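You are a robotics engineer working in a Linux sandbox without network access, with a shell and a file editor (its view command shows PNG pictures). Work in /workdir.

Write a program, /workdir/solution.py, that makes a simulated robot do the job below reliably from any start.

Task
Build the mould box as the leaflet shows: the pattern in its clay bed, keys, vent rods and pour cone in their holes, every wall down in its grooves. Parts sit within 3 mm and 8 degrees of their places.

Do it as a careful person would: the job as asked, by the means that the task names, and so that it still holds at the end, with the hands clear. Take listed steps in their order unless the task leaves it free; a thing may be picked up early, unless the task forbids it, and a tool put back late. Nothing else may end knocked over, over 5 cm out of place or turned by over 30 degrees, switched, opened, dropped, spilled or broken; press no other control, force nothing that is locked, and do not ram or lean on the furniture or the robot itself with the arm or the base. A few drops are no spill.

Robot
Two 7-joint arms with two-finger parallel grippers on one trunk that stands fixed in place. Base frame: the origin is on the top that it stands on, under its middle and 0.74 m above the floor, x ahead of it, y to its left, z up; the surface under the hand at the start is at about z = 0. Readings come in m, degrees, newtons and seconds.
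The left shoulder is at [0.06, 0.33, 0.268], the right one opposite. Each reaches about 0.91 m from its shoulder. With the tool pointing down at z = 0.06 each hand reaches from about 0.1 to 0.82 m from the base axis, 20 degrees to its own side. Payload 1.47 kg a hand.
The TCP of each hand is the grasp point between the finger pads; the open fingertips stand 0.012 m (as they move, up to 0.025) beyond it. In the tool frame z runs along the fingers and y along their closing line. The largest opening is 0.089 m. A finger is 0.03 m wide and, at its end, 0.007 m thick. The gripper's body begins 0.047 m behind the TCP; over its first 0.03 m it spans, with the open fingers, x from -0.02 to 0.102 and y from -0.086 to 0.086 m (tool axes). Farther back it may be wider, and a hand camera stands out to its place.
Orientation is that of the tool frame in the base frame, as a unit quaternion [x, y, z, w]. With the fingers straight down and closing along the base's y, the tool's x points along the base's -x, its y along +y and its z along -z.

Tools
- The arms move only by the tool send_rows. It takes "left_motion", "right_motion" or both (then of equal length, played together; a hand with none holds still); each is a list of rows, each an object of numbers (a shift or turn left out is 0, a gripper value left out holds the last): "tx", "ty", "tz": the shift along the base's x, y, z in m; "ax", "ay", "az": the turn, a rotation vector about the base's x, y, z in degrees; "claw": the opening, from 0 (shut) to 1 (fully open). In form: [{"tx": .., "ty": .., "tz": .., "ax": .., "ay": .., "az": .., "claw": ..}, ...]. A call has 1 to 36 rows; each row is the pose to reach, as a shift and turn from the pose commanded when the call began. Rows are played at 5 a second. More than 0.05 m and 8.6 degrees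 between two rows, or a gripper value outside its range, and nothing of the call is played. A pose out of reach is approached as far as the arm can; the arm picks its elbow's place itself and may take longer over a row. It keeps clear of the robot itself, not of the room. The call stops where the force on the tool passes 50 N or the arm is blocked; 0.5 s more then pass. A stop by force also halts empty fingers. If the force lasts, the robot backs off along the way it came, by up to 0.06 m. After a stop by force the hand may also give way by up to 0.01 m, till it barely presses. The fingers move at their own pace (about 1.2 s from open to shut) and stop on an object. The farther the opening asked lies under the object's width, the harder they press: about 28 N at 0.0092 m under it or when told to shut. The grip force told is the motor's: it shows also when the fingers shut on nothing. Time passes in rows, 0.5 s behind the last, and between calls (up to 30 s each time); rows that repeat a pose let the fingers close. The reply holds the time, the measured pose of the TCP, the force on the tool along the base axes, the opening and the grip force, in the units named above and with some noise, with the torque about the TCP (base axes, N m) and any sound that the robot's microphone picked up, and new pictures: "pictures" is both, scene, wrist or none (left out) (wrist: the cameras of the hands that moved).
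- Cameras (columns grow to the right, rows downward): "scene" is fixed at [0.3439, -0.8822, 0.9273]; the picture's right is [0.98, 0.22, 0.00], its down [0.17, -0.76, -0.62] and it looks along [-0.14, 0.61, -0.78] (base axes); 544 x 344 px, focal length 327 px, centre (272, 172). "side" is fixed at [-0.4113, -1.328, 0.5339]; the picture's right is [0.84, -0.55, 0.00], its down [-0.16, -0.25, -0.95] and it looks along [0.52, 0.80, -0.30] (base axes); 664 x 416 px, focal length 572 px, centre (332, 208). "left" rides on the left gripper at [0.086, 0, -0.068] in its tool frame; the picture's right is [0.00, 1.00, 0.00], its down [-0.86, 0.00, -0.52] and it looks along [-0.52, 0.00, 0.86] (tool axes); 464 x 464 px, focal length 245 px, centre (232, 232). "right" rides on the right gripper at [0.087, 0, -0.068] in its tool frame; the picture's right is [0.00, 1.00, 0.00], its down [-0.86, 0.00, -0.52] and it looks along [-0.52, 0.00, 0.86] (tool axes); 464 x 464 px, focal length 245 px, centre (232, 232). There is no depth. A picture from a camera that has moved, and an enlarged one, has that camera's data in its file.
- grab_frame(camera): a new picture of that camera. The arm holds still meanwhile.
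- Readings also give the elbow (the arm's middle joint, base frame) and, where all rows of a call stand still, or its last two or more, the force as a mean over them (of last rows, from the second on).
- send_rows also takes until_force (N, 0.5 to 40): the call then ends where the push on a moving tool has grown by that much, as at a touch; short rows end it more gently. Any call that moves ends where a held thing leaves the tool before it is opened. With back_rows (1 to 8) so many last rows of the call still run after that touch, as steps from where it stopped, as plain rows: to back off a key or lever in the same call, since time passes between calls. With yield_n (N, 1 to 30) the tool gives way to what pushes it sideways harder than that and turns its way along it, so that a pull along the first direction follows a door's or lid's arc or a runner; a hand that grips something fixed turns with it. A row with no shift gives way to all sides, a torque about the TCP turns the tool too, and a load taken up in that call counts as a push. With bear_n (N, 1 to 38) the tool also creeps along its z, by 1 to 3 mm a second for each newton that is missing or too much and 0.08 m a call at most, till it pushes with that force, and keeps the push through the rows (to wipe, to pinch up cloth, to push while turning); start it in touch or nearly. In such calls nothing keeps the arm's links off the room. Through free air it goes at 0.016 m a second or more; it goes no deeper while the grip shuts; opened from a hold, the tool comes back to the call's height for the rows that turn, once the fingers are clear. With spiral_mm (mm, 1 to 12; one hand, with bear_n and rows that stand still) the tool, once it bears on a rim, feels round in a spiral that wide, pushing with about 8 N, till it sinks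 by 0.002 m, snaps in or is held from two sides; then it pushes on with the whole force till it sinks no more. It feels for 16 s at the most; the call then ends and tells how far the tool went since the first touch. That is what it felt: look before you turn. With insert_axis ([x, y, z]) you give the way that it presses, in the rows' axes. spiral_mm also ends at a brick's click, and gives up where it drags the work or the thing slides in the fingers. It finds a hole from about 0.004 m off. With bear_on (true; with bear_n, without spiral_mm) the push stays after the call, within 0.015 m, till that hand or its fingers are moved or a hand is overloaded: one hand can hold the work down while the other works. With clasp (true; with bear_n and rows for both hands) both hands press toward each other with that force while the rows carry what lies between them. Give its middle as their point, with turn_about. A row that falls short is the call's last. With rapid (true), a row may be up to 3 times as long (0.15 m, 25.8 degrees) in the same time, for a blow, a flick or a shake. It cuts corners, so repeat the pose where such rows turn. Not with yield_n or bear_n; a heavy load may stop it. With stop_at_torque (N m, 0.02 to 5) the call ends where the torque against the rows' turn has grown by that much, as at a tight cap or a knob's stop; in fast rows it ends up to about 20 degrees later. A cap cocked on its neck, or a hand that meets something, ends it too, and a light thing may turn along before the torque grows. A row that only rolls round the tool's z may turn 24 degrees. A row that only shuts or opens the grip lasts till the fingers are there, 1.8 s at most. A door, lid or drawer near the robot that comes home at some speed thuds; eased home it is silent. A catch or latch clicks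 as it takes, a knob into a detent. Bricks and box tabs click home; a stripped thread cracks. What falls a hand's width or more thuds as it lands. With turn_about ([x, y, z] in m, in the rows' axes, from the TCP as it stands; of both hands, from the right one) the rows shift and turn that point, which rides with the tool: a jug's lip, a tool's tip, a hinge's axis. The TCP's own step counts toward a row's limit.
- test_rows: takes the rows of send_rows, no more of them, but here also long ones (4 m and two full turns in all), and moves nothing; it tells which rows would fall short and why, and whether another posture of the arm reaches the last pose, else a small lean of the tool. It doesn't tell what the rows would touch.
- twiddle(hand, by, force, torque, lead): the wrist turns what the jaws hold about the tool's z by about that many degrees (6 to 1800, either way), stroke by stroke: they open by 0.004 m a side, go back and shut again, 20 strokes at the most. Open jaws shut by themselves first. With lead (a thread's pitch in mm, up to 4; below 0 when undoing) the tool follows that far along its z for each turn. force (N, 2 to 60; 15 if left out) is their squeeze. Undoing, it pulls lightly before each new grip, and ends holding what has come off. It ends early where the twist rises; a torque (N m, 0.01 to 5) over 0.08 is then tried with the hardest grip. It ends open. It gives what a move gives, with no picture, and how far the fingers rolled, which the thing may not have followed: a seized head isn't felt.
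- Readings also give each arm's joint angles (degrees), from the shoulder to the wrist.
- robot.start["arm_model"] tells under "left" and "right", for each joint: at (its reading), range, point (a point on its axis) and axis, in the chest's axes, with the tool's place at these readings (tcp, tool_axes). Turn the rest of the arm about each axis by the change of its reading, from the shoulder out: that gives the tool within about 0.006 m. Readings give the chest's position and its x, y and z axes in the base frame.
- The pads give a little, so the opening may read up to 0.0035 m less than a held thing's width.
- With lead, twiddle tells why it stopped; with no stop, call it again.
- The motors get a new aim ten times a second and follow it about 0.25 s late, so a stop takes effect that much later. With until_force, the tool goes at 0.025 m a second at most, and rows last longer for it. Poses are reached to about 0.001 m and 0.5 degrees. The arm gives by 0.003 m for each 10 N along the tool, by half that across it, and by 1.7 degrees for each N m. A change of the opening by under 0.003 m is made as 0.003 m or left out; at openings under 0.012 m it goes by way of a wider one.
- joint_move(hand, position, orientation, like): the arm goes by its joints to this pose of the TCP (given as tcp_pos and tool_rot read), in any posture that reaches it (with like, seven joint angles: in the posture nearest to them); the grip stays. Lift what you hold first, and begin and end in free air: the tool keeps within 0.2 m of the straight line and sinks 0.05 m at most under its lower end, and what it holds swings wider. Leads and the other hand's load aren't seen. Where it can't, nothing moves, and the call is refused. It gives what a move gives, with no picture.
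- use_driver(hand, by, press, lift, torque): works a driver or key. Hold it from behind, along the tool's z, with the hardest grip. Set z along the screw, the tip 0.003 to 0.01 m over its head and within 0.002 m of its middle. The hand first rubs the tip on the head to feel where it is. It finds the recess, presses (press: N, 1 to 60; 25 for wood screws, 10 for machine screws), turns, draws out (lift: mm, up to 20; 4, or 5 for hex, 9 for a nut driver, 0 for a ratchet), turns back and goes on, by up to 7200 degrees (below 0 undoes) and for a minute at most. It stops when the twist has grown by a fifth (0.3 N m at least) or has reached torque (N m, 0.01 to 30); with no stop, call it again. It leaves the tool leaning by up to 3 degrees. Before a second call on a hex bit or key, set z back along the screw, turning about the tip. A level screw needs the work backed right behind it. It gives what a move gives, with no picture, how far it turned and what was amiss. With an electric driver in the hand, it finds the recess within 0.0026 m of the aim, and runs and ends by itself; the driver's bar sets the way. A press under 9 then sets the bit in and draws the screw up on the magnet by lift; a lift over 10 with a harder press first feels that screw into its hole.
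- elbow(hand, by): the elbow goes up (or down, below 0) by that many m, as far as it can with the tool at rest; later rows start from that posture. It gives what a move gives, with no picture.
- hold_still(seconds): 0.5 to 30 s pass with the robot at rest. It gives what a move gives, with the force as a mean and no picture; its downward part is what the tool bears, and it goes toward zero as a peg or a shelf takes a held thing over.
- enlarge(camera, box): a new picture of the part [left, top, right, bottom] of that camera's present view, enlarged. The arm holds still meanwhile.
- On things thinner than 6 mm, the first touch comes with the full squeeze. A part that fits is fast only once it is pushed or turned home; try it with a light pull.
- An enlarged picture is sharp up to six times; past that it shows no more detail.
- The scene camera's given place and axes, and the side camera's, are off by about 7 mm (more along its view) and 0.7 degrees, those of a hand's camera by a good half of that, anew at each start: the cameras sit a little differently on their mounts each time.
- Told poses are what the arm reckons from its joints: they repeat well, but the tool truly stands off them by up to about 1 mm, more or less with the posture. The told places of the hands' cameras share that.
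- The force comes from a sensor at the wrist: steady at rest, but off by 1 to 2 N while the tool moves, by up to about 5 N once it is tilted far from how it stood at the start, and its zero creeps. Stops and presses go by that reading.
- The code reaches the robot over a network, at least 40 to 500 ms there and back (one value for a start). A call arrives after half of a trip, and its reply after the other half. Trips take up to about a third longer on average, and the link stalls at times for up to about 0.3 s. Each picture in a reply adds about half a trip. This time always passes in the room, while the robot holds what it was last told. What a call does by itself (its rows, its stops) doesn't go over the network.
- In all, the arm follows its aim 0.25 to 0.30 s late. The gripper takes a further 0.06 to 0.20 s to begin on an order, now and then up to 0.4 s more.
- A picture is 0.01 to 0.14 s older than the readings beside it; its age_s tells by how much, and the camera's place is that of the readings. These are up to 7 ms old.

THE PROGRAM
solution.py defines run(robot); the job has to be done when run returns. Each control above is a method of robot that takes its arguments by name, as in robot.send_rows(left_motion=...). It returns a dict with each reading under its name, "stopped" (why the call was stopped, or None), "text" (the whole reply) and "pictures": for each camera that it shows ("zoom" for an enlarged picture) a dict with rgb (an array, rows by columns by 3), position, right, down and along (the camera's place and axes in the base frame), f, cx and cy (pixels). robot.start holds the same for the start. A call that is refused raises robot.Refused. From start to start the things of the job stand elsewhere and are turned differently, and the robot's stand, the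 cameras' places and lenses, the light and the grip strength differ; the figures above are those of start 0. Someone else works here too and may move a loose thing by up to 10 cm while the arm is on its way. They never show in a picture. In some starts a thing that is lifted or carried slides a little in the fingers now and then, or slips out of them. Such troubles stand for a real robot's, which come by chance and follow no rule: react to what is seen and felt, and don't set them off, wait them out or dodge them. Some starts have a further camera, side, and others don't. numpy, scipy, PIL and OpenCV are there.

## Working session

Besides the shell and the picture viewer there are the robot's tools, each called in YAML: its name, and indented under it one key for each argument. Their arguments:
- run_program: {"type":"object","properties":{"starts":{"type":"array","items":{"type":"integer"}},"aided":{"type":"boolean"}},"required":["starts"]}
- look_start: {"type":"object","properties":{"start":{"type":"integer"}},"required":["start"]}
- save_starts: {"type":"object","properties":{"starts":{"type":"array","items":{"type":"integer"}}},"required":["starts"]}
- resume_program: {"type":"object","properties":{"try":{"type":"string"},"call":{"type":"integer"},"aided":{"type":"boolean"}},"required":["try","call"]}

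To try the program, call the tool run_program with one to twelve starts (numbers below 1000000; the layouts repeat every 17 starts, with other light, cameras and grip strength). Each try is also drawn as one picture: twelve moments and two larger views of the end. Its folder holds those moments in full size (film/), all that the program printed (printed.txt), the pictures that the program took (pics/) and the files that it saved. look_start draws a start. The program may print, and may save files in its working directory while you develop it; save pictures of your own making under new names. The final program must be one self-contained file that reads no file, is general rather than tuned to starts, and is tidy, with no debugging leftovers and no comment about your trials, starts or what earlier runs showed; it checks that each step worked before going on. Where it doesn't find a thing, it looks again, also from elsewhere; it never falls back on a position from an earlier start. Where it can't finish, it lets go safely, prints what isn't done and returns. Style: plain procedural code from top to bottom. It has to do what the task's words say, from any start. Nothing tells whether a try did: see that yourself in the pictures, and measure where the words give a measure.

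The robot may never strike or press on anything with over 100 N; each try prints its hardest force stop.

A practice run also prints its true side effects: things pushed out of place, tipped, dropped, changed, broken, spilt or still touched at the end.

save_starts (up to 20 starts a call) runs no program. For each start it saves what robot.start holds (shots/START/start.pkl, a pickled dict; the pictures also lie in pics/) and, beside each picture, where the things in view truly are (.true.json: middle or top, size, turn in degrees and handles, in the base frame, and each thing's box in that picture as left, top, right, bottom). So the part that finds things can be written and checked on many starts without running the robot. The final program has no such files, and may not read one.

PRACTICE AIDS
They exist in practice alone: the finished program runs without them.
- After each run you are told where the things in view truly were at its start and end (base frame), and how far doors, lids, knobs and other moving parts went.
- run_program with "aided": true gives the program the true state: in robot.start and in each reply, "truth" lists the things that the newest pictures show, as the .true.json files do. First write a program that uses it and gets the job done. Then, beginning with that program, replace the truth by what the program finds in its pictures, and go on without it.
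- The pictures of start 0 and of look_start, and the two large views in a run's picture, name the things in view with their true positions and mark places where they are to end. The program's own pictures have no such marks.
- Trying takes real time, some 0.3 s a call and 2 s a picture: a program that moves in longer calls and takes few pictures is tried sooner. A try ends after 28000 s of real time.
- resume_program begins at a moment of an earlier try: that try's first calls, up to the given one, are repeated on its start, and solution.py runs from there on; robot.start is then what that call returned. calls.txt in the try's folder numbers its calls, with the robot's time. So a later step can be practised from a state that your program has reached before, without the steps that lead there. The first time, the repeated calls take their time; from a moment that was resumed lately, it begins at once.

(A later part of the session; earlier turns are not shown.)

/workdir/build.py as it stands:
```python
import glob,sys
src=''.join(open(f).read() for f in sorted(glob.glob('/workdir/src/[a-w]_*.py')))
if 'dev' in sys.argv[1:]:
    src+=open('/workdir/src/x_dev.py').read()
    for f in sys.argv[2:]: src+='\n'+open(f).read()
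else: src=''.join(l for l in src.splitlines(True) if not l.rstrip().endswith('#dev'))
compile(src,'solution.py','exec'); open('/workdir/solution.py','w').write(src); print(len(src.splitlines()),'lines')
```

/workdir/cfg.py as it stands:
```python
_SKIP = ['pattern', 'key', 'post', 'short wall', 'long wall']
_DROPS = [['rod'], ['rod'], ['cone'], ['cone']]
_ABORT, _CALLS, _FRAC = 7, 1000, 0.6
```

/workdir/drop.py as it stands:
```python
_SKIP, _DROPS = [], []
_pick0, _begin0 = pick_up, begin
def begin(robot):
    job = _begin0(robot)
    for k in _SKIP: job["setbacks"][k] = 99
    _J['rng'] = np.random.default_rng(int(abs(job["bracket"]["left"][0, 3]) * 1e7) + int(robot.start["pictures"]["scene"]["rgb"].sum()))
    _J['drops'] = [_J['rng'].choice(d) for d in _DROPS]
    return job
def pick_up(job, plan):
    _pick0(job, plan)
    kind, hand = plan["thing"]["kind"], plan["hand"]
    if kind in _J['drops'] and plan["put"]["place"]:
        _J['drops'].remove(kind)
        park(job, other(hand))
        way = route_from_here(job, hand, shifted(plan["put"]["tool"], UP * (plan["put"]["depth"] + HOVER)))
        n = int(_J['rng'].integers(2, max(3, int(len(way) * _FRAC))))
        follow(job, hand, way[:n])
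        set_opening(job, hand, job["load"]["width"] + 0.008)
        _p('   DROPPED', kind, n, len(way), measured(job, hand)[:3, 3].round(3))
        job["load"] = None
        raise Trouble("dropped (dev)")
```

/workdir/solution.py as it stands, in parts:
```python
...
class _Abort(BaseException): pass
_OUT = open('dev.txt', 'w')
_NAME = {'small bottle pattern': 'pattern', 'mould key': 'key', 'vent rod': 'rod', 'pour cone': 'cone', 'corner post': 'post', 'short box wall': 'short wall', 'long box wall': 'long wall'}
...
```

run_program:
  starts: [70,71,72,73,74,75,76,77,80,81]
  aided: true

```text
start 70: the program crashed; ended at 194 s after 114 calls; force stops 0; side effects: mb vent0 is still touched; picture: runs/022_start70/film.png
truly, at the start (base frame, m): moulding board middle [0.228, -0.142, 0.026], turned -3.0 degrees; small bottle pattern middle [0.341, -0.458, 0.028], turned -166.0 degrees; mould key middle [0.297, -0.586, 0.015], turned -93.0 degrees; mould key middle [0.257, -0.31, 0.015], turned 176.0 degrees; mould key middle [0.43, -0.187, 0.015], turned -180.0 degrees; mould key middle [0.346, -0.318, 0.015], turned 71.0 degrees; vent rod middle [0.212, -0.387, 0.036], turned -78.0 degrees; vent rod middle [0.222, -0.431, 0.036], turned -78.0 degrees; pour cone middle [0.038, -0.436, 0.029], turned -87.0 degrees; corner post middle [0.087, 0.056, 0.044], turned -134.0 degrees; corner post middle [0.397, -0.134, 0.044], turned -98.0 degrees; corner post middle [0.407, 0.017, 0.044], turned -50.0 degrees; corner post middle [0.42, 0.244, 0.044], turned 5.0 degrees; short box wall middle [0.203, 0.142, 0.042], turned -111.0 degrees; short box wall middle [0.239, 0.128, 0.042], turned -111.0 degrees; long box wall middle [0.274, 0.115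, 0.042], turned -111.0 degrees
truly, at the end (base frame, m): moulding board middle [0.228, -0.142, 0.026], turned -3.0 degrees; small bottle pattern middle [0.341, -0.458, 0.028], turned -166.0 degrees; mould key middle [0.297, -0.586, 0.015], turned -93.0 degrees; mould key middle [0.257, -0.31, 0.015], turned 176.0 degrees; mould key middle [0.43, -0.187, 0.015], turned -180.0 degrees; mould key middle [0.346, -0.318, 0.015], turned 71.0 degrees; vent rod middle [0.212, -0.387, 0.066], turned -78.0 degrees; vent rod middle [0.222, -0.431, 0.036], turned -78.0 degrees; pour cone middle [0.038, -0.436, 0.029], turned -87.0 degrees; corner post middle [0.087, 0.056, 0.044], turned -134.0 degrees; corner post middle [0.397, -0.134, 0.044], turned -98.0 degrees; corner post middle [0.407, 0.017, 0.044], turned -50.0 degrees; corner post middle [0.42, 0.244, 0.044], turned 5.0 degrees; short box wall middle [0.203, 0.142, 0.042], turned -111.0 degrees; short box wall middle [0.239, 0.128, 0.042], turned -111.0 degrees; long box wall middle [0.274, 0.115, 0.042], turned -111.0 degrees
calls 114 t 194 cpu 29 {}
Traceback (most recent call last):
  File "solution.py", line 1990, in run
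    try: _run0(_Spy(robot))
         ~~~~~^^^^^^^^^^^^^
  File "solution.py", line 1905, in run
    transfer(job, step)
    ~~~~~~~~^^^^^^^^^^^
  File "solution.py", line 1842, in transfer
    pick_up(job, plan)
    ~~~~~~~^^^^^^^^^^^
  File "solution.py", line 2011, in pick_up
    way = route_from_here(job, hand, shifted(plan["put"]["tool"], UP * (plan["put"]["depth"] + HOVER)))
          ^^^^^^^^^^^^^^^
NameError: name 'route_from_here' is not defined

start 71: the program crashed; ended at 151 s after 114 calls; force stops 0; side effects: mb vent0 is still touched; picture: runs/022_start71/film.png
truly, at the start (base frame, m): moulding board middle [0.337, -0.175, 0.026], turned -88.0 degrees; small bottle pattern middle [0.433, -0.383, 0.028], turned -171.0 degrees; mould key middle [0.203, -0.293, 0.015], turned 95.0 degrees; mould key middle [0.484, -0.154, 0.015], turned -25.0 degrees; mould key middle [0.133, -0.4, 0.015], turned -53.0 degrees; mould key middle [0.431, -0.523, 0.015], turned -83.0 degrees; vent rod middle [0.346, -0.36, 0.036], turned -90.0 degrees; vent rod middle [0.346, -0.405, 0.036], turned -90.0 degrees; pour cone middle [0.512, -0.361, 0.029], turned 115.0 degrees; corner post middle [0.513, -0.104, 0.044], turned -58.0 degrees; corner post middle [0.127, -0.122, 0.044], turned 88.0 degrees; corner post middle [0.462, 0.227, 0.044], turned 175.0 degrees; corner post middle [0.52, -0.026, 0.044], turned 102.0 degrees; short box wall middle [0.205, 0.114, 0.042], turned -115.0 degrees; short box wall middle [0.24, 0.098, 0.042], turned -115.0 degrees; long box wall middle [0.274, 0.082, 0.042], turned -115.0 degrees
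truly, at the end (base frame, m): moulding board middle [0.337, -0.175, 0.026], turned -88.0 degrees; small bottle pattern middle [0.433, -0.383, 0.028], turned -171.0 degrees; mould key middle [0.203, -0.293, 0.015], turned 95.0 degrees; mould key middle [0.484, -0.154, 0.015], turned -25.0 degrees; mould key middle [0.133, -0.4, 0.015], turned -53.0 degrees; mould key middle [0.431, -0.523, 0.015], turned -83.0 degrees; vent rod middle [0.346, -0.36, 0.066], turned -90.0 degrees; vent rod middle [0.346, -0.405, 0.036], turned -90.0 degrees; pour cone middle [0.512, -0.361, 0.029], turned 115.0 degrees; corner post middle [0.513, -0.104, 0.044], turned -58.0 degrees; corner post middle [0.127, -0.122, 0.044], turned 88.0 degrees; corner post middle [0.462, 0.227, 0.044], turned 175.0 degrees; corner post middle [0.52, -0.026, 0.044], turned 102.0 degrees; short box wall middle [0.205, 0.114, 0.042], turned -115.0 degrees; short box wall middle [0.24, 0.098, 0.042], turned -115.0 degrees; long box wall middle [0.274, 0.082, 0.042], turned -115.0 degrees
calls 114 t 151 cpu 27 {}
Traceback (most recent call last):
  File "solution.py", line 1990, in run
    try: _run0(_Spy(robot))
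         ~~~~~^^^^^^^^^^^^^
  File "solution.py", line 1905, in run
    transfer(job, step)
    ~~~~~~~~^^^^^^^^^^^
  File "solution.py", line 1842, in transfer
    pick_up(job, plan)
    ~~~~~~~^^^^^^^^^^^
  File "solution.py", line 2011, in pick_up
    way = route_from_here(job, hand, shifted(plan["put"]["tool"], UP * (plan["put"]["depth"] + HOVER)))
          ^^^^^^^^^^^^^^^
NameError: name 'route_from_here' is not defined

start 72: the program crashed; ended at 167 s after 115 calls; force stops 0; side effects: mb vent0 is still touched; picture: runs/022_start72/film.png
truly, at the start (base frame, m): moulding board middle [0.343, -0.118, 0.026], turned -105.0 degrees; small bottle pattern middle [0.479, -0.357, 0.028], turned 163.0 degrees; mould key middle [0.415, -0.462, 0.015], turned 35.0 degrees; mould key middle [0.5, -0.136, 0.015], turned 154.0 degrees; mould key middle [0.383, -0.421, 0.015], turned -37.0 degrees; mould key middle [0.184, -0.224, 0.015], turned 149.0 degrees; vent rod middle [0.346, -0.31, 0.036], turned -90.0 degrees; vent rod middle [0.346, -0.355, 0.036], turned -90.0 degrees; pour cone middle [0.27, -0.523, 0.029], turned -159.0 degrees; corner post middle [0.609, 0.275, 0.044], turned 16.0 degrees; corner post middle [0.424, 0.311, 0.044], turned -91.0 degrees; corner post middle [0.317, 0.094, 0.044], turned -174.0 degrees; corner post middle [0.488, 0.292, 0.044], turned -176.0 degrees; short box wall middle [0.276, 0.228, 0.042], turned -92.0 degrees; short box wall middle [0.314, 0.227, 0.042], turned -92.0 degrees; long box wall middle [0.352, 0.225, 0.042], turned -92.0 degrees
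truly, at the end (base frame, m): moulding board middle [0.343, -0.118, 0.026], turned -105.0 degrees; small bottle pattern middle [0.479, -0.357, 0.028], turned 163.0 degrees; mould key middle [0.415, -0.462, 0.015], turned 35.0 degrees; mould key middle [0.5, -0.136, 0.015], turned 154.0 degrees; mould key middle [0.383, -0.421, 0.015], turned -37.0 degrees; mould key middle [0.184, -0.224, 0.015], turned 149.0 degrees; vent rod middle [0.346, -0.31, 0.067], turned -90.0 degrees; vent rod middle [0.346, -0.355, 0.036], turned -90.0 degrees; pour cone middle [0.27, -0.523, 0.029], turned -159.0 degrees; corner post middle [0.609, 0.275, 0.044], turned 16.0 degrees; corner post middle [0.424, 0.311, 0.044], turned -91.0 degrees; corner post middle [0.317, 0.094, 0.044], turned -174.0 degrees; corner post middle [0.488, 0.292, 0.044], turned -176.0 degrees; short box wall middle [0.276, 0.228, 0.042], turned -92.0 degrees; short box wall middle [0.314, 0.227, 0.042], turned -92.0 degrees; long box wall middle [0.352, 0.225, 0.042], turned -92.0 degrees
calls 115 t 167 cpu 28 {}
Traceback (most recent call last):
  File "solution.py", line 1990, in run
    try: _run0(_Spy(robot))
         ~~~~~^^^^^^^^^^^^^
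  File "solution.py", line 1905, in run
    transfer(job, step)
    ~~~~~~~~^^^^^^^^^^^
  File "solution.py", line 1842, in transfer
    pick_up(job, plan)
    ~~~~~~~^^^^^^^^^^^
  File "solution.py", line 2011, in pick_up
    way = route_from_here(job, hand, shifted(plan["put"]["tool"], UP * (plan["put"]["depth"] + HOVER)))
          ^^^^^^^^^^^^^^^
NameError: name 'route_from_here' is not defined

start 73: the program crashed; ended at 172 s after 114 calls; force stops 0; side effects: mb vent0 is still touched; picture: runs/022_start73/film.png
truly, at the start (base frame, m): moulding board middle [0.334, 0.12, 0.026], turned 75.0 degrees; small bottle pattern middle [0.314, -0.17, 0.028], turned -156.0 degrees; mould key middle [0.488, -0.009, 0.015], turned -4.0 degrees; mould key middle [0.118, 0.032, 0.015], turned -136.0 degrees; mould key middle [0.385, -0.07, 0.015], turned -122.0 degrees; mould key middle [0.463, -0.071, 0.015], turned 50.0 degrees; vent rod middle [0.212, -0.123, 0.036], turned -126.0 degrees; vent rod middle [0.185, -0.159, 0.036], turned -126.0 degrees; pour cone middle [0.187, -0.314, 0.029], turned 88.0 degrees; corner post middle [0.589, 0.357, 0.044], turned -37.0 degrees; corner post middle [0.4, 0.395, 0.044], turned 21.0 degrees; corner post middle [0.471, 0.446, 0.044], turned 170.0 degrees; corner post middle [0.412, 0.328, 0.044], turned -95.0 degrees; short box wall middle [0.229, 0.381, 0.042], turned -73.0 degrees; short box wall middle [0.265, 0.392, 0.042], turned -73.0 degrees; long box wall middle [0.302, 0.404, 0.042], turned -73.0 degrees
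truly, at the end (base frame, m): moulding board middle [0.334, 0.12, 0.026], turned 75.0 degrees; small bottle pattern middle [0.314, -0.17, 0.028], turned -156.0 degrees; mould key middle [0.488, -0.009, 0.015], turned -4.0 degrees; mould key middle [0.118, 0.032, 0.015], turned -136.0 degrees; mould key middle [0.385, -0.07, 0.015], turned -122.0 degrees; mould key middle [0.463, -0.071, 0.015], turned 50.0 degrees; vent rod middle [0.211, -0.123, 0.066], turned -126.0 degrees; vent rod middle [0.185, -0.159, 0.036], turned -126.0 degrees; pour cone middle [0.187, -0.314, 0.029], turned 88.0 degrees; corner post middle [0.589, 0.357, 0.044], turned -37.0 degrees; corner post middle [0.4, 0.395, 0.044], turned 21.0 degrees; corner post middle [0.471, 0.446, 0.044], turned 170.0 degrees; corner post middle [0.412, 0.328, 0.044], turned -95.0 degrees; short box wall middle [0.229, 0.381, 0.042], turned -73.0 degrees; short box wall middle [0.265, 0.392, 0.042], turned -73.0 degrees; long box wall middle [0.302, 0.404, 0.042], turned -73.0 degrees
calls 114 t 172 cpu 29 {}
Traceback (most recent call last):
  File "solution.py", line 1990, in run
    try: _run0(_Spy(robot))
         ~~~~~^^^^^^^^^^^^^
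  File "solution.py", line 1905, in run
    transfer(job, step)
    ~~~~~~~~^^^^^^^^^^^
  File "solution.py", line 1842, in transfer
    pick_up(job, plan)
    ~~~~~~~^^^^^^^^^^^
  File "solution.py", line 2011, in pick_up
    way = route_from_here(job, hand, shifted(plan["put"]["tool"], UP * (plan["put"]["depth"] + HOVER)))
          ^^^^^^^^^^^^^^^
NameError: name 'route_from_here' is not defined

start 74: the program crashed; ended at 165 s after 115 calls; force stops 0; side effects: mb vent0 is still touched; picture: runs/022_start74/film.png
truly, at the start (base frame, m): moulding board middle [0.333, -0.038, 0.026], turned -101.0 degrees; small bottle pattern middle [0.401, -0.303, 0.028], turned 160.0 degrees; mould key middle [0.551, -0.335, 0.015], turned 139.0 degrees; mould key middle [0.467, -0.471, 0.015], turned -49.0 degrees; mould key middle [0.319, -0.495, 0.015], turned -131.0 degrees; mould key middle [0.117, -0.416, 0.015], turned -68.0 degrees; vent rod middle [0.299, -0.244, 0.036], turned -99.0 degrees; vent rod middle [0.292, -0.288, 0.036], turned -99.0 degrees; pour cone middle [0.521, -0.08, 0.029], turned -157.0 degrees; corner post middle [0.413, 0.291, 0.044], turned -5.0 degrees; corner post middle [0.644, 0.278, 0.044], turned -49.0 degrees; corner post middle [0.418, 0.223, 0.044], turned -53.0 degrees; corner post middle [0.441, 0.168, 0.044], turned 62.0 degrees; short box wall middle [0.154, 0.22, 0.042], turned -72.0 degrees; short box wall middle [0.191, 0.231, 0.042], turned -72.0 degrees; long box wall middle [0.227, 0.243, 0.042], turned -72.0 degrees
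truly, at the end (base frame, m): moulding board middle [0.333, -0.038, 0.026], turned -101.0 degrees; small bottle pattern middle [0.401, -0.303, 0.028], turned 160.0 degrees; mould key middle [0.551, -0.335, 0.015], turned 139.0 degrees; mould key middle [0.467, -0.471, 0.015], turned -49.0 degrees; mould key middle [0.319, -0.495, 0.015], turned -131.0 degrees; mould key middle [0.117, -0.416, 0.015], turned -68.0 degrees; vent rod middle [0.299, -0.244, 0.066], turned -99.0 degrees; vent rod middle [0.292, -0.288, 0.036], turned -99.0 degrees; pour cone middle [0.521, -0.08, 0.029], turned -157.0 degrees; corner post middle [0.413, 0.291, 0.044], turned -5.0 degrees; corner post middle [0.644, 0.278, 0.044], turned -49.0 degrees; corner post middle [0.418, 0.223, 0.044], turned -53.0 degrees; corner post middle [0.441, 0.168, 0.044], turned 62.0 degrees; short box wall middle [0.154, 0.22, 0.042], turned -72.0 degrees; short box wall middle [0.191, 0.231, 0.042], turned -72.0 degrees; long box wall middle [0.227, 0.243, 0.042], turned -72.0 degrees
calls 115 t 165 cpu 26 {}
Traceback (most recent call last):
  File "solution.py", line 1990, in run
    try: _run0(_Spy(robot))
         ~~~~~^^^^^^^^^^^^^
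  File "solution.py", line 1905, in run
    transfer(job, step)
    ~~~~~~~~^^^^^^^^^^^
  File "solution.py", line 1842, in transfer
    pick_up(job, plan)
    ~~~~~~~^^^^^^^^^^^
  File "solution.py", line 2011, in pick_up
    way = route_from_here(job, hand, shifted(plan["put"]["tool"], UP * (plan["put"]["depth"] + HOVER)))
          ^^^^^^^^^^^^^^^
NameError: name 'route_from_here' is not defined

start 75: the program crashed; ended at 152 s after 115 calls; force stops 0; side effects: mb vent0 is still touched; picture: runs/022_start75/film.png
truly, at the start (base frame, m): moulding board middle [0.351, -0.134, 0.026], turned 169.0 degrees; small bottle pattern middle [0.382, -0.33, 0.028], turned -158.0 degrees; mould key middle [0.432, -0.427, 0.015], turned -106.0 degrees; mould key middle [0.478, -0.327, 0.015], turned -109.0 degrees; mould key middle [0.176, -0.268, 0.015], turned -140.0 degrees; vent rod middle [0.296, -0.31, 0.036], turned -90.0 degrees; vent rod middle [0.296, -0.355, 0.036], turned -90.0 degrees; pour cone middle [0.24, -0.523, 0.029], turned 30.0 degrees; corner post middle [0.526, 0.304, 0.044], turned 149.0 degrees; corner post middle [0.102, 0.068, 0.044], turned -75.0 degrees; corner post middle [0.398, 0.023, 0.044], turned -138.0 degrees; corner post middle [0.466, 0.125, 0.044], turned 35.0 degrees; short box wall middle [0.212, 0.147, 0.042], turned -89.0 degrees; short box wall middle [0.25, 0.148, 0.042], turned -89.0 degrees; long box wall middle [0.288, 0.149, 0.042], turned -89.0 degrees; long box wall middle [0.326, 0.15, 0.042], turned -89.0 degrees
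truly, at the end (base frame, m): moulding board middle [0.351, -0.134, 0.026], turned 169.0 degrees; small bottle pattern middle [0.382, -0.33, 0.028], turned -158.0 degrees; mould key middle [0.145, -0.194, 0.015], turned -45.0 degrees; mould key middle [0.432, -0.427, 0.015], turned -106.0 degrees; mould key middle [0.478, -0.327, 0.015], turned -109.0 degrees; mould key middle [0.176, -0.268, 0.015], turned -140.0 degrees; vent rod middle [0.296, -0.31, 0.067], turned -90.0 degrees; vent rod middle [0.296, -0.355, 0.036], turned -90.0 degrees; pour cone middle [0.24, -0.523, 0.029], turned 30.0 degrees; corner post middle [0.526, 0.304, 0.044], turned 149.0 degrees; corner post middle [0.102, 0.068, 0.044], turned -75.0 degrees; corner post middle [0.398, 0.023, 0.044], turned -138.0 degrees; corner post middle [0.466, 0.125, 0.044], turned 35.0 degrees; short box wall middle [0.212, 0.147, 0.042], turned -89.0 degrees; short box wall middle [0.25, 0.148, 0.042], turned -89.0 degrees; long box wall middle [0.288, 0.149, 0.042], turned -89.0 degrees
calls 115 t 152 cpu 28 {}
Traceback (most recent call last):
  File "solution.py", line 1990, in run
    try: _run0(_Spy(robot))
         ~~~~~^^^^^^^^^^^^^
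  File "solution.py", line 1905, in run
    transfer(job, step)
    ~~~~~~~~^^^^^^^^^^^
  File "solution.py", line 1842, in transfer
    pick_up(job, plan)
    ~~~~~~~^^^^^^^^^^^
  File "solution.py", line 2011, in pick_up
    way = route_from_here(job, hand, shifted(plan["put"]["tool"], UP * (plan["put"]["depth"] + HOVER)))
          ^^^^^^^^^^^^^^^
NameError: name 'route_from_here' is not defined

start 76: the program crashed; ended at 152 s after 110 calls; force stops 0; side effects: mb vent0 is still touched; picture: runs/022_start76/film.png
truly, at the start (base frame, m): moulding board middle [0.343, 0.072, 0.026], turned -79.0 degrees; small bottle pattern middle [0.497, -0.205, 0.028], turned -179.0 degrees; mould key middle [0.237, -0.21, 0.015], turned 81.0 degrees; mould key middle [0.215, -0.099, 0.015], turned 173.0 degrees; mould key middle [0.198, -0.192, 0.015], turned -127.0 degrees; vent rod middle [0.362, -0.154, 0.036], turned -92.0 degrees; vent rod middle [0.361, -0.199, 0.036], turned -92.0 degrees; pour cone middle [0.24, -0.413, 0.029], turned 57.0 degrees; corner post middle [0.389, 0.471, 0.044], turned 153.0 degrees; corner post middle [0.508, 0.083, 0.044], turned -98.0 degrees; corner post middle [0.659, 0.333, 0.044], turned 17.0 degrees; corner post middle [0.487, 0.264, 0.044], turned -89.0 degrees; short box wall middle [0.185, 0.312, 0.042], turned -67.0 degrees; short box wall middle [0.22, 0.327, 0.042], turned -67.0 degrees; long box wall middle [0.255, 0.342, 0.042], turned -67.0 degrees; long box wall middle [0.29, 0.357, 0.042], turned -67.0 degrees
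truly, at the end (base frame, m): moulding board middle [0.343, 0.072, 0.026], turned -79.0 degrees; small bottle pattern middle [0.497, -0.205, 0.028], turned -179.0 degrees; mould key middle [0.237, -0.21, 0.015], turned 81.0 degrees; mould key middle [0.109, -0.189, 0.015], turned -104.0 degrees; mould key middle [0.215, -0.099, 0.015], turned 173.0 degrees; mould key middle [0.198, -0.192, 0.015], turned -127.0 degrees; vent rod middle [0.362, -0.154, 0.066], turned -92.0 degrees; vent rod middle [0.361, -0.199, 0.036], turned -92.0 degrees; pour cone middle [0.24, -0.413, 0.029], turned 57.0 degrees; corner post middle [0.389, 0.471, 0.044], turned 153.0 degrees; corner post middle [0.508, 0.083, 0.044], turned -98.0 degrees; corner post middle [0.659, 0.333, 0.044], turned 17.0 degrees; corner post middle [0.487, 0.264, 0.044], turned -89.0 degrees; short box wall middle [0.185, 0.312, 0.042], turned -67.0 degrees; short box wall middle [0.22, 0.327, 0.042], turned -67.0 degrees; long box wall middle [0.255, 0.342, 0.042], turned -67.0 degrees
calls 110 t 152 cpu 29 {}
Traceback (most recent call last):
  File "solution.py", line 1990, in run
    try: _run0(_Spy(robot))
         ~~~~~^^^^^^^^^^^^^
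  File "solution.py", line 1905, in run
    transfer(job, step)
    ~~~~~~~~^^^^^^^^^^^
  File "solution.py", line 1842, in transfer
    pick_up(job, plan)
    ~~~~~~~^^^^^^^^^^^
  File "solution.py", line 2011, in pick_up
    way = route_from_here(job, hand, shifted(plan["put"]["tool"], UP * (plan["put"]["depth"] + HOVER)))
          ^^^^^^^^^^^^^^^
NameError: name 'route_from_here' is not defined

start 77: the program crashed; ended at 147 s after 115 calls; force stops 0; side effects: mb vent0 is still touched; picture: runs/022_start77/film.png
truly, at the start (base frame, m): moulding board middle [0.352, -0.061, 0.026], turned -87.0 degrees; small bottle pattern middle [0.457, -0.282, 0.028], turned -157.0 degrees; mould key middle [0.285, 0.128, 0.015], turned -44.0 degrees; mould key middle [0.229, -0.186, 0.015], turned -13.0 degrees; mould key middle [0.126, -0.209, 0.015], turned 140.0 degrees; mould key middle [0.172, -0.185, 0.015], turned -98.0 degrees; vent rod middle [0.328, -0.292, 0.036], turned -89.0 degrees; vent rod middle [0.329, -0.337, 0.036], turned -89.0 degrees; pour cone middle [0.383, -0.254, 0.029], turned -169.0 degrees; corner post middle [0.358, 0.12, 0.044], turned 145.0 degrees; corner post middle [0.496, 0.04, 0.044], turned -85.0 degrees; corner post middle [0.59, 0.254, 0.044], turned 44.0 degrees; corner post middle [0.609, 0.173, 0.044], turned 19.0 degrees; short box wall middle [0.317, 0.216, 0.042], turned -58.0 degrees; short box wall middle [0.349, 0.236, 0.042], turned -58.0 degrees; long box wall middle [0.381, 0.257, 0.042], turned -58.0 degrees
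truly, at the end (base frame, m): moulding board middle [0.352, -0.061, 0.026], turned -87.0 degrees; small bottle pattern middle [0.457, -0.282, 0.028], turned -157.0 degrees; mould key middle [0.285, 0.128, 0.015], turned -44.0 degrees; mould key middle [0.229, -0.186, 0.015], turned -13.0 degrees; mould key middle [0.126, -0.209, 0.015], turned 140.0 degrees; mould key middle [0.172, -0.185, 0.015], turned -98.0 degrees; vent rod middle [0.328, -0.292, 0.066], turned -89.0 degrees; vent rod middle [0.329, -0.337, 0.036], turned -89.0 degrees; pour cone middle [0.383, -0.254, 0.029], turned -169.0 degrees; corner post middle [0.358, 0.12, 0.044], turned 145.0 degrees; corner post middle [0.496, 0.04, 0.044], turned -85.0 degrees; corner post middle [0.59, 0.254, 0.044], turned 44.0 degrees; corner post middle [0.609, 0.173, 0.044], turned 19.0 degrees; short box wall middle [0.317, 0.216, 0.042], turned -58.0 degrees; short box wall middle [0.349, 0.236, 0.042], turned -58.0 degrees; long box wall middle [0.381, 0.257, 0.042], turned -58.0 degrees
calls 115 t 147 cpu 28 {}
Traceback (most recent call last):
  File "solution.py", line 1990, in run
    try: _run0(_Spy(robot))
         ~~~~~^^^^^^^^^^^^^
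  File "solution.py", line 1905, in run
    transfer(job, step)
    ~~~~~~~~^^^^^^^^^^^
  File "solution.py", line 1842, in transfer
    pick_up(job, plan)
    ~~~~~~~^^^^^^^^^^^
  File "solution.py", line 2011, in pick_up
    way = route_from_here(job, hand, shifted(plan["put"]["tool"], UP * (plan["put"]["depth"] + HOVER)))
          ^^^^^^^^^^^^^^^
NameError: name 'route_from_here' is not defined

start 80: the program crashed; ended at 149 s after 116 calls; force stops 0; side effects: mb vent0 is still touched; picture: runs/022_start80/film.png
truly, at the start (base frame, m): moulding board middle [0.191, -0.117, 0.026], turned -71.0 degrees; small bottle pattern middle [0.498, -0.422, 0.028], turned 168.0 degrees; mould key middle [0.221, -0.551, 0.015], turned -42.0 degrees; mould key middle [0.499, -0.234, 0.015], turned 15.0 degrees; mould key middle [0.289, -0.542, 0.015], turned 110.0 degrees; mould key middle [0.152, -0.493, 0.015], turned -133.0 degrees; vent rod middle [0.335, -0.358, 0.036], turned -92.0 degrees; vent rod middle [0.333, -0.403, 0.036], turned -92.0 degrees; pour cone middle [0.117, -0.403, 0.029], turned -157.0 degrees; corner post middle [0.412, -0.344, 0.044], turned -118.0 degrees; corner post middle [0.442, -0.107, 0.044], turned -4.0 degrees; corner post middle [0.42, -0.027, 0.044], turned 6.0 degrees; corner post middle [0.588, 0.189, 0.044], turned -161.0 degrees; short box wall middle [0.296, 0.139, 0.042], turned -95.0 degrees; short box wall middle [0.334, 0.135, 0.042], turned -95.0 degrees; long box wall middle [0.372, 0.132, 0.042], turned -95.0 degrees
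truly, at the end (base frame, m): moulding board middle [0.191, -0.117, 0.026], turned -71.0 degrees; small bottle pattern middle [0.498, -0.422, 0.028], turned 168.0 degrees; mould key middle [0.221, -0.551, 0.015], turned -42.0 degrees; mould key middle [0.499, -0.234, 0.015], turned 15.0 degrees; mould key middle [0.289, -0.542, 0.015], turned 110.0 degrees; mould key middle [0.152, -0.493, 0.015], turned -133.0 degrees; vent rod middle [0.334, -0.358, 0.066], turned -92.0 degrees; vent rod middle [0.333, -0.403, 0.036], turned -92.0 degrees; pour cone middle [0.117, -0.403, 0.029], turned -157.0 degrees; corner post middle [0.412, -0.344, 0.044], turned -118.0 degrees; corner post middle [0.442, -0.107, 0.044], turned -4.0 degrees; corner post middle [0.42, -0.027, 0.044], turned 6.0 degrees; corner post middle [0.588, 0.189, 0.044], turned -161.0 degrees; short box wall middle [0.296, 0.139, 0.042], turned -95.0 degrees; short box wall middle [0.334, 0.135, 0.042], turned -95.0 degrees; long box wall middle [0.372, 0.132, 0.042], turned -95.0 degrees
calls 116 t 149 cpu 26 {}
Traceback (most recent call last):
  File "solution.py", line 1990, in run
    try: _run0(_Spy(robot))
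         ~~~~~^^^^^^^^^^^^^
  File "solution.py", line 1905, in run
    transfer(job, step)
    ~~~~~~~~^^^^^^^^^^^
  File "solution.py", line 1842, in transfer
    pick_up(job, plan)
    ~~~~~~~^^^^^^^^^^^
  File "solution.py", line 2011, in pick_up
    way = route_from_here(job, hand, shifted(plan["put"]["tool"], UP * (plan["put"]["depth"] + HOVER)))
          ^^^^^^^^^^^^^^^
NameError: name 'route_from_here' is not defined

start 81: the program crashed; ended at 158 s after 116 calls; force stops 0; side effects: mb vent0 is still touched; picture: runs/022_start81/film.png
truly, at the start (base frame, m): moulding board middle [0.244, -0.148, 0.026], turned -89.0 degrees; small bottle pattern middle [0.382, -0.43, 0.028], turned -164.0 degrees; mould key middle [0.106, -0.194, 0.015], turned 120.0 degrees; mould key middle [0.371, -0.167, 0.015], turned -8.0 degrees; mould key middle [0.412, -0.281, 0.015], turned 64.0 degrees; mould key middle [0.138, -0.5, 0.015], turned -23.0 degrees; vent rod middle [0.255, -0.338, 0.036], turned -92.0 degrees; vent rod middle [0.254, -0.383, 0.036], turned -92.0 degrees; pour cone middle [0.038, -0.438, 0.029], turned 113.0 degrees; corner post middle [0.411, 0.018, 0.044], turned 170.0 degrees; corner post middle [0.018, 0.088, 0.044], turned 127.0 degrees; corner post middle [0.307, 0.244, 0.044], turned 53.0 degrees; corner post middle [0.523, 0.259, 0.044], turned -131.0 degrees; short box wall middle [0.209, 0.109, 0.042], turned -94.0 degrees; short box wall middle [0.247, 0.106, 0.042], turned -94.0 degrees; long box wall middle [0.285, 0.103, 0.042], turned -94.0 degrees
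truly, at the end (base frame, m): moulding board middle [0.244, -0.148, 0.026], turned -89.0 degrees; small bottle pattern middle [0.382, -0.43, 0.028], turned -164.0 degrees; mould key middle [0.106, -0.194, 0.015], turned 120.0 degrees; mould key middle [0.371, -0.167, 0.015], turned -8.0 degrees; mould key middle [0.412, -0.281, 0.015], turned 64.0 degrees; mould key middle [0.138, -0.5, 0.015], turned -23.0 degrees; vent rod middle [0.255, -0.338, 0.066], turned -92.0 degrees; vent rod middle [0.254, -0.383, 0.036], turned -92.0 degrees; pour cone middle [0.038, -0.438, 0.029], turned 113.0 degrees; corner post middle [0.411, 0.018, 0.044], turned 170.0 degrees; corner post middle [0.018, 0.088, 0.044], turned 127.0 degrees; corner post middle [0.307, 0.244, 0.044], turned 53.0 degrees; corner post middle [0.523, 0.259, 0.044], turned -131.0 degrees; short box wall middle [0.209, 0.109, 0.042], turned -94.0 degrees; short box wall middle [0.247, 0.106, 0.042], turned -94.0 degrees; long box wall middle [0.285, 0.103, 0.042], turned -94.0 degrees
calls 116 t 158 cpu 28 {}
Traceback (most recent call last):
  File "solution.py", line 1990, in run
    try: _run0(_Spy(robot))
         ~~~~~^^^^^^^^^^^^^
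  File "solution.py", line 1905, in run
    transfer(job, step)
    ~~~~~~~~^^^^^^^^^^^
  File "solution.py", line 1842, in transfer
    pick_up(job, plan)
    ~~~~~~~^^^^^^^^^^^
  File "solution.py", line 2011, in pick_up
    way = route_from_here(job, hand, shifted(plan["put"]["tool"], UP * (plan["put"]["depth"] + HOVER)))
          ^^^^^^^^^^^^^^^
NameError: name 'route_from_here' is not defined
```

```bash
cd /workdir && sed -i 's/route_from_here/route_to/' drop.py && cat >> build.py <<'EOF'
import dis,builtins,types
env={}; exec(compile(src.replace("open('dev.txt', 'w')","None"),'solution.py','exec'),env)
def walk(c):
    yield c
    for k in c.co_consts:
        if isinstance(k,types.CodeType): yield from walk(k)
used={i.argval for c in walk(compile(src,'s','exec')) for i in dis.get_instructions(c) if i.opname in('LOAD_GLOBAL','LOAD_NAME')}
print('undefined:',[n for n in used if n not in env and not hasattr(builtins,n)],'unused:',[n for n in env if n not in used and not n.startswith('_') and n!='run'])
EOF
python3 build.py dev drop.py cfg.py; tail -5 runs/022_start70/dev.txt | cut -c1-150; grep -c . runs/022_start70/dev.txt; grep -h "swing refused" runs/022*/dev.txt | head
```

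```text
2021 lines
undefined: [] unused: []
  File "solution.py", line 2011, in pick_up
    way = route_from_here(job, hand, shifted(plan["put"]["tool"], UP * (plan["put"]["depth"] + HOVER)))
          ^^^^^^^^^^^^^^^
NameError: name 'route_from_here' is not defined

45
```

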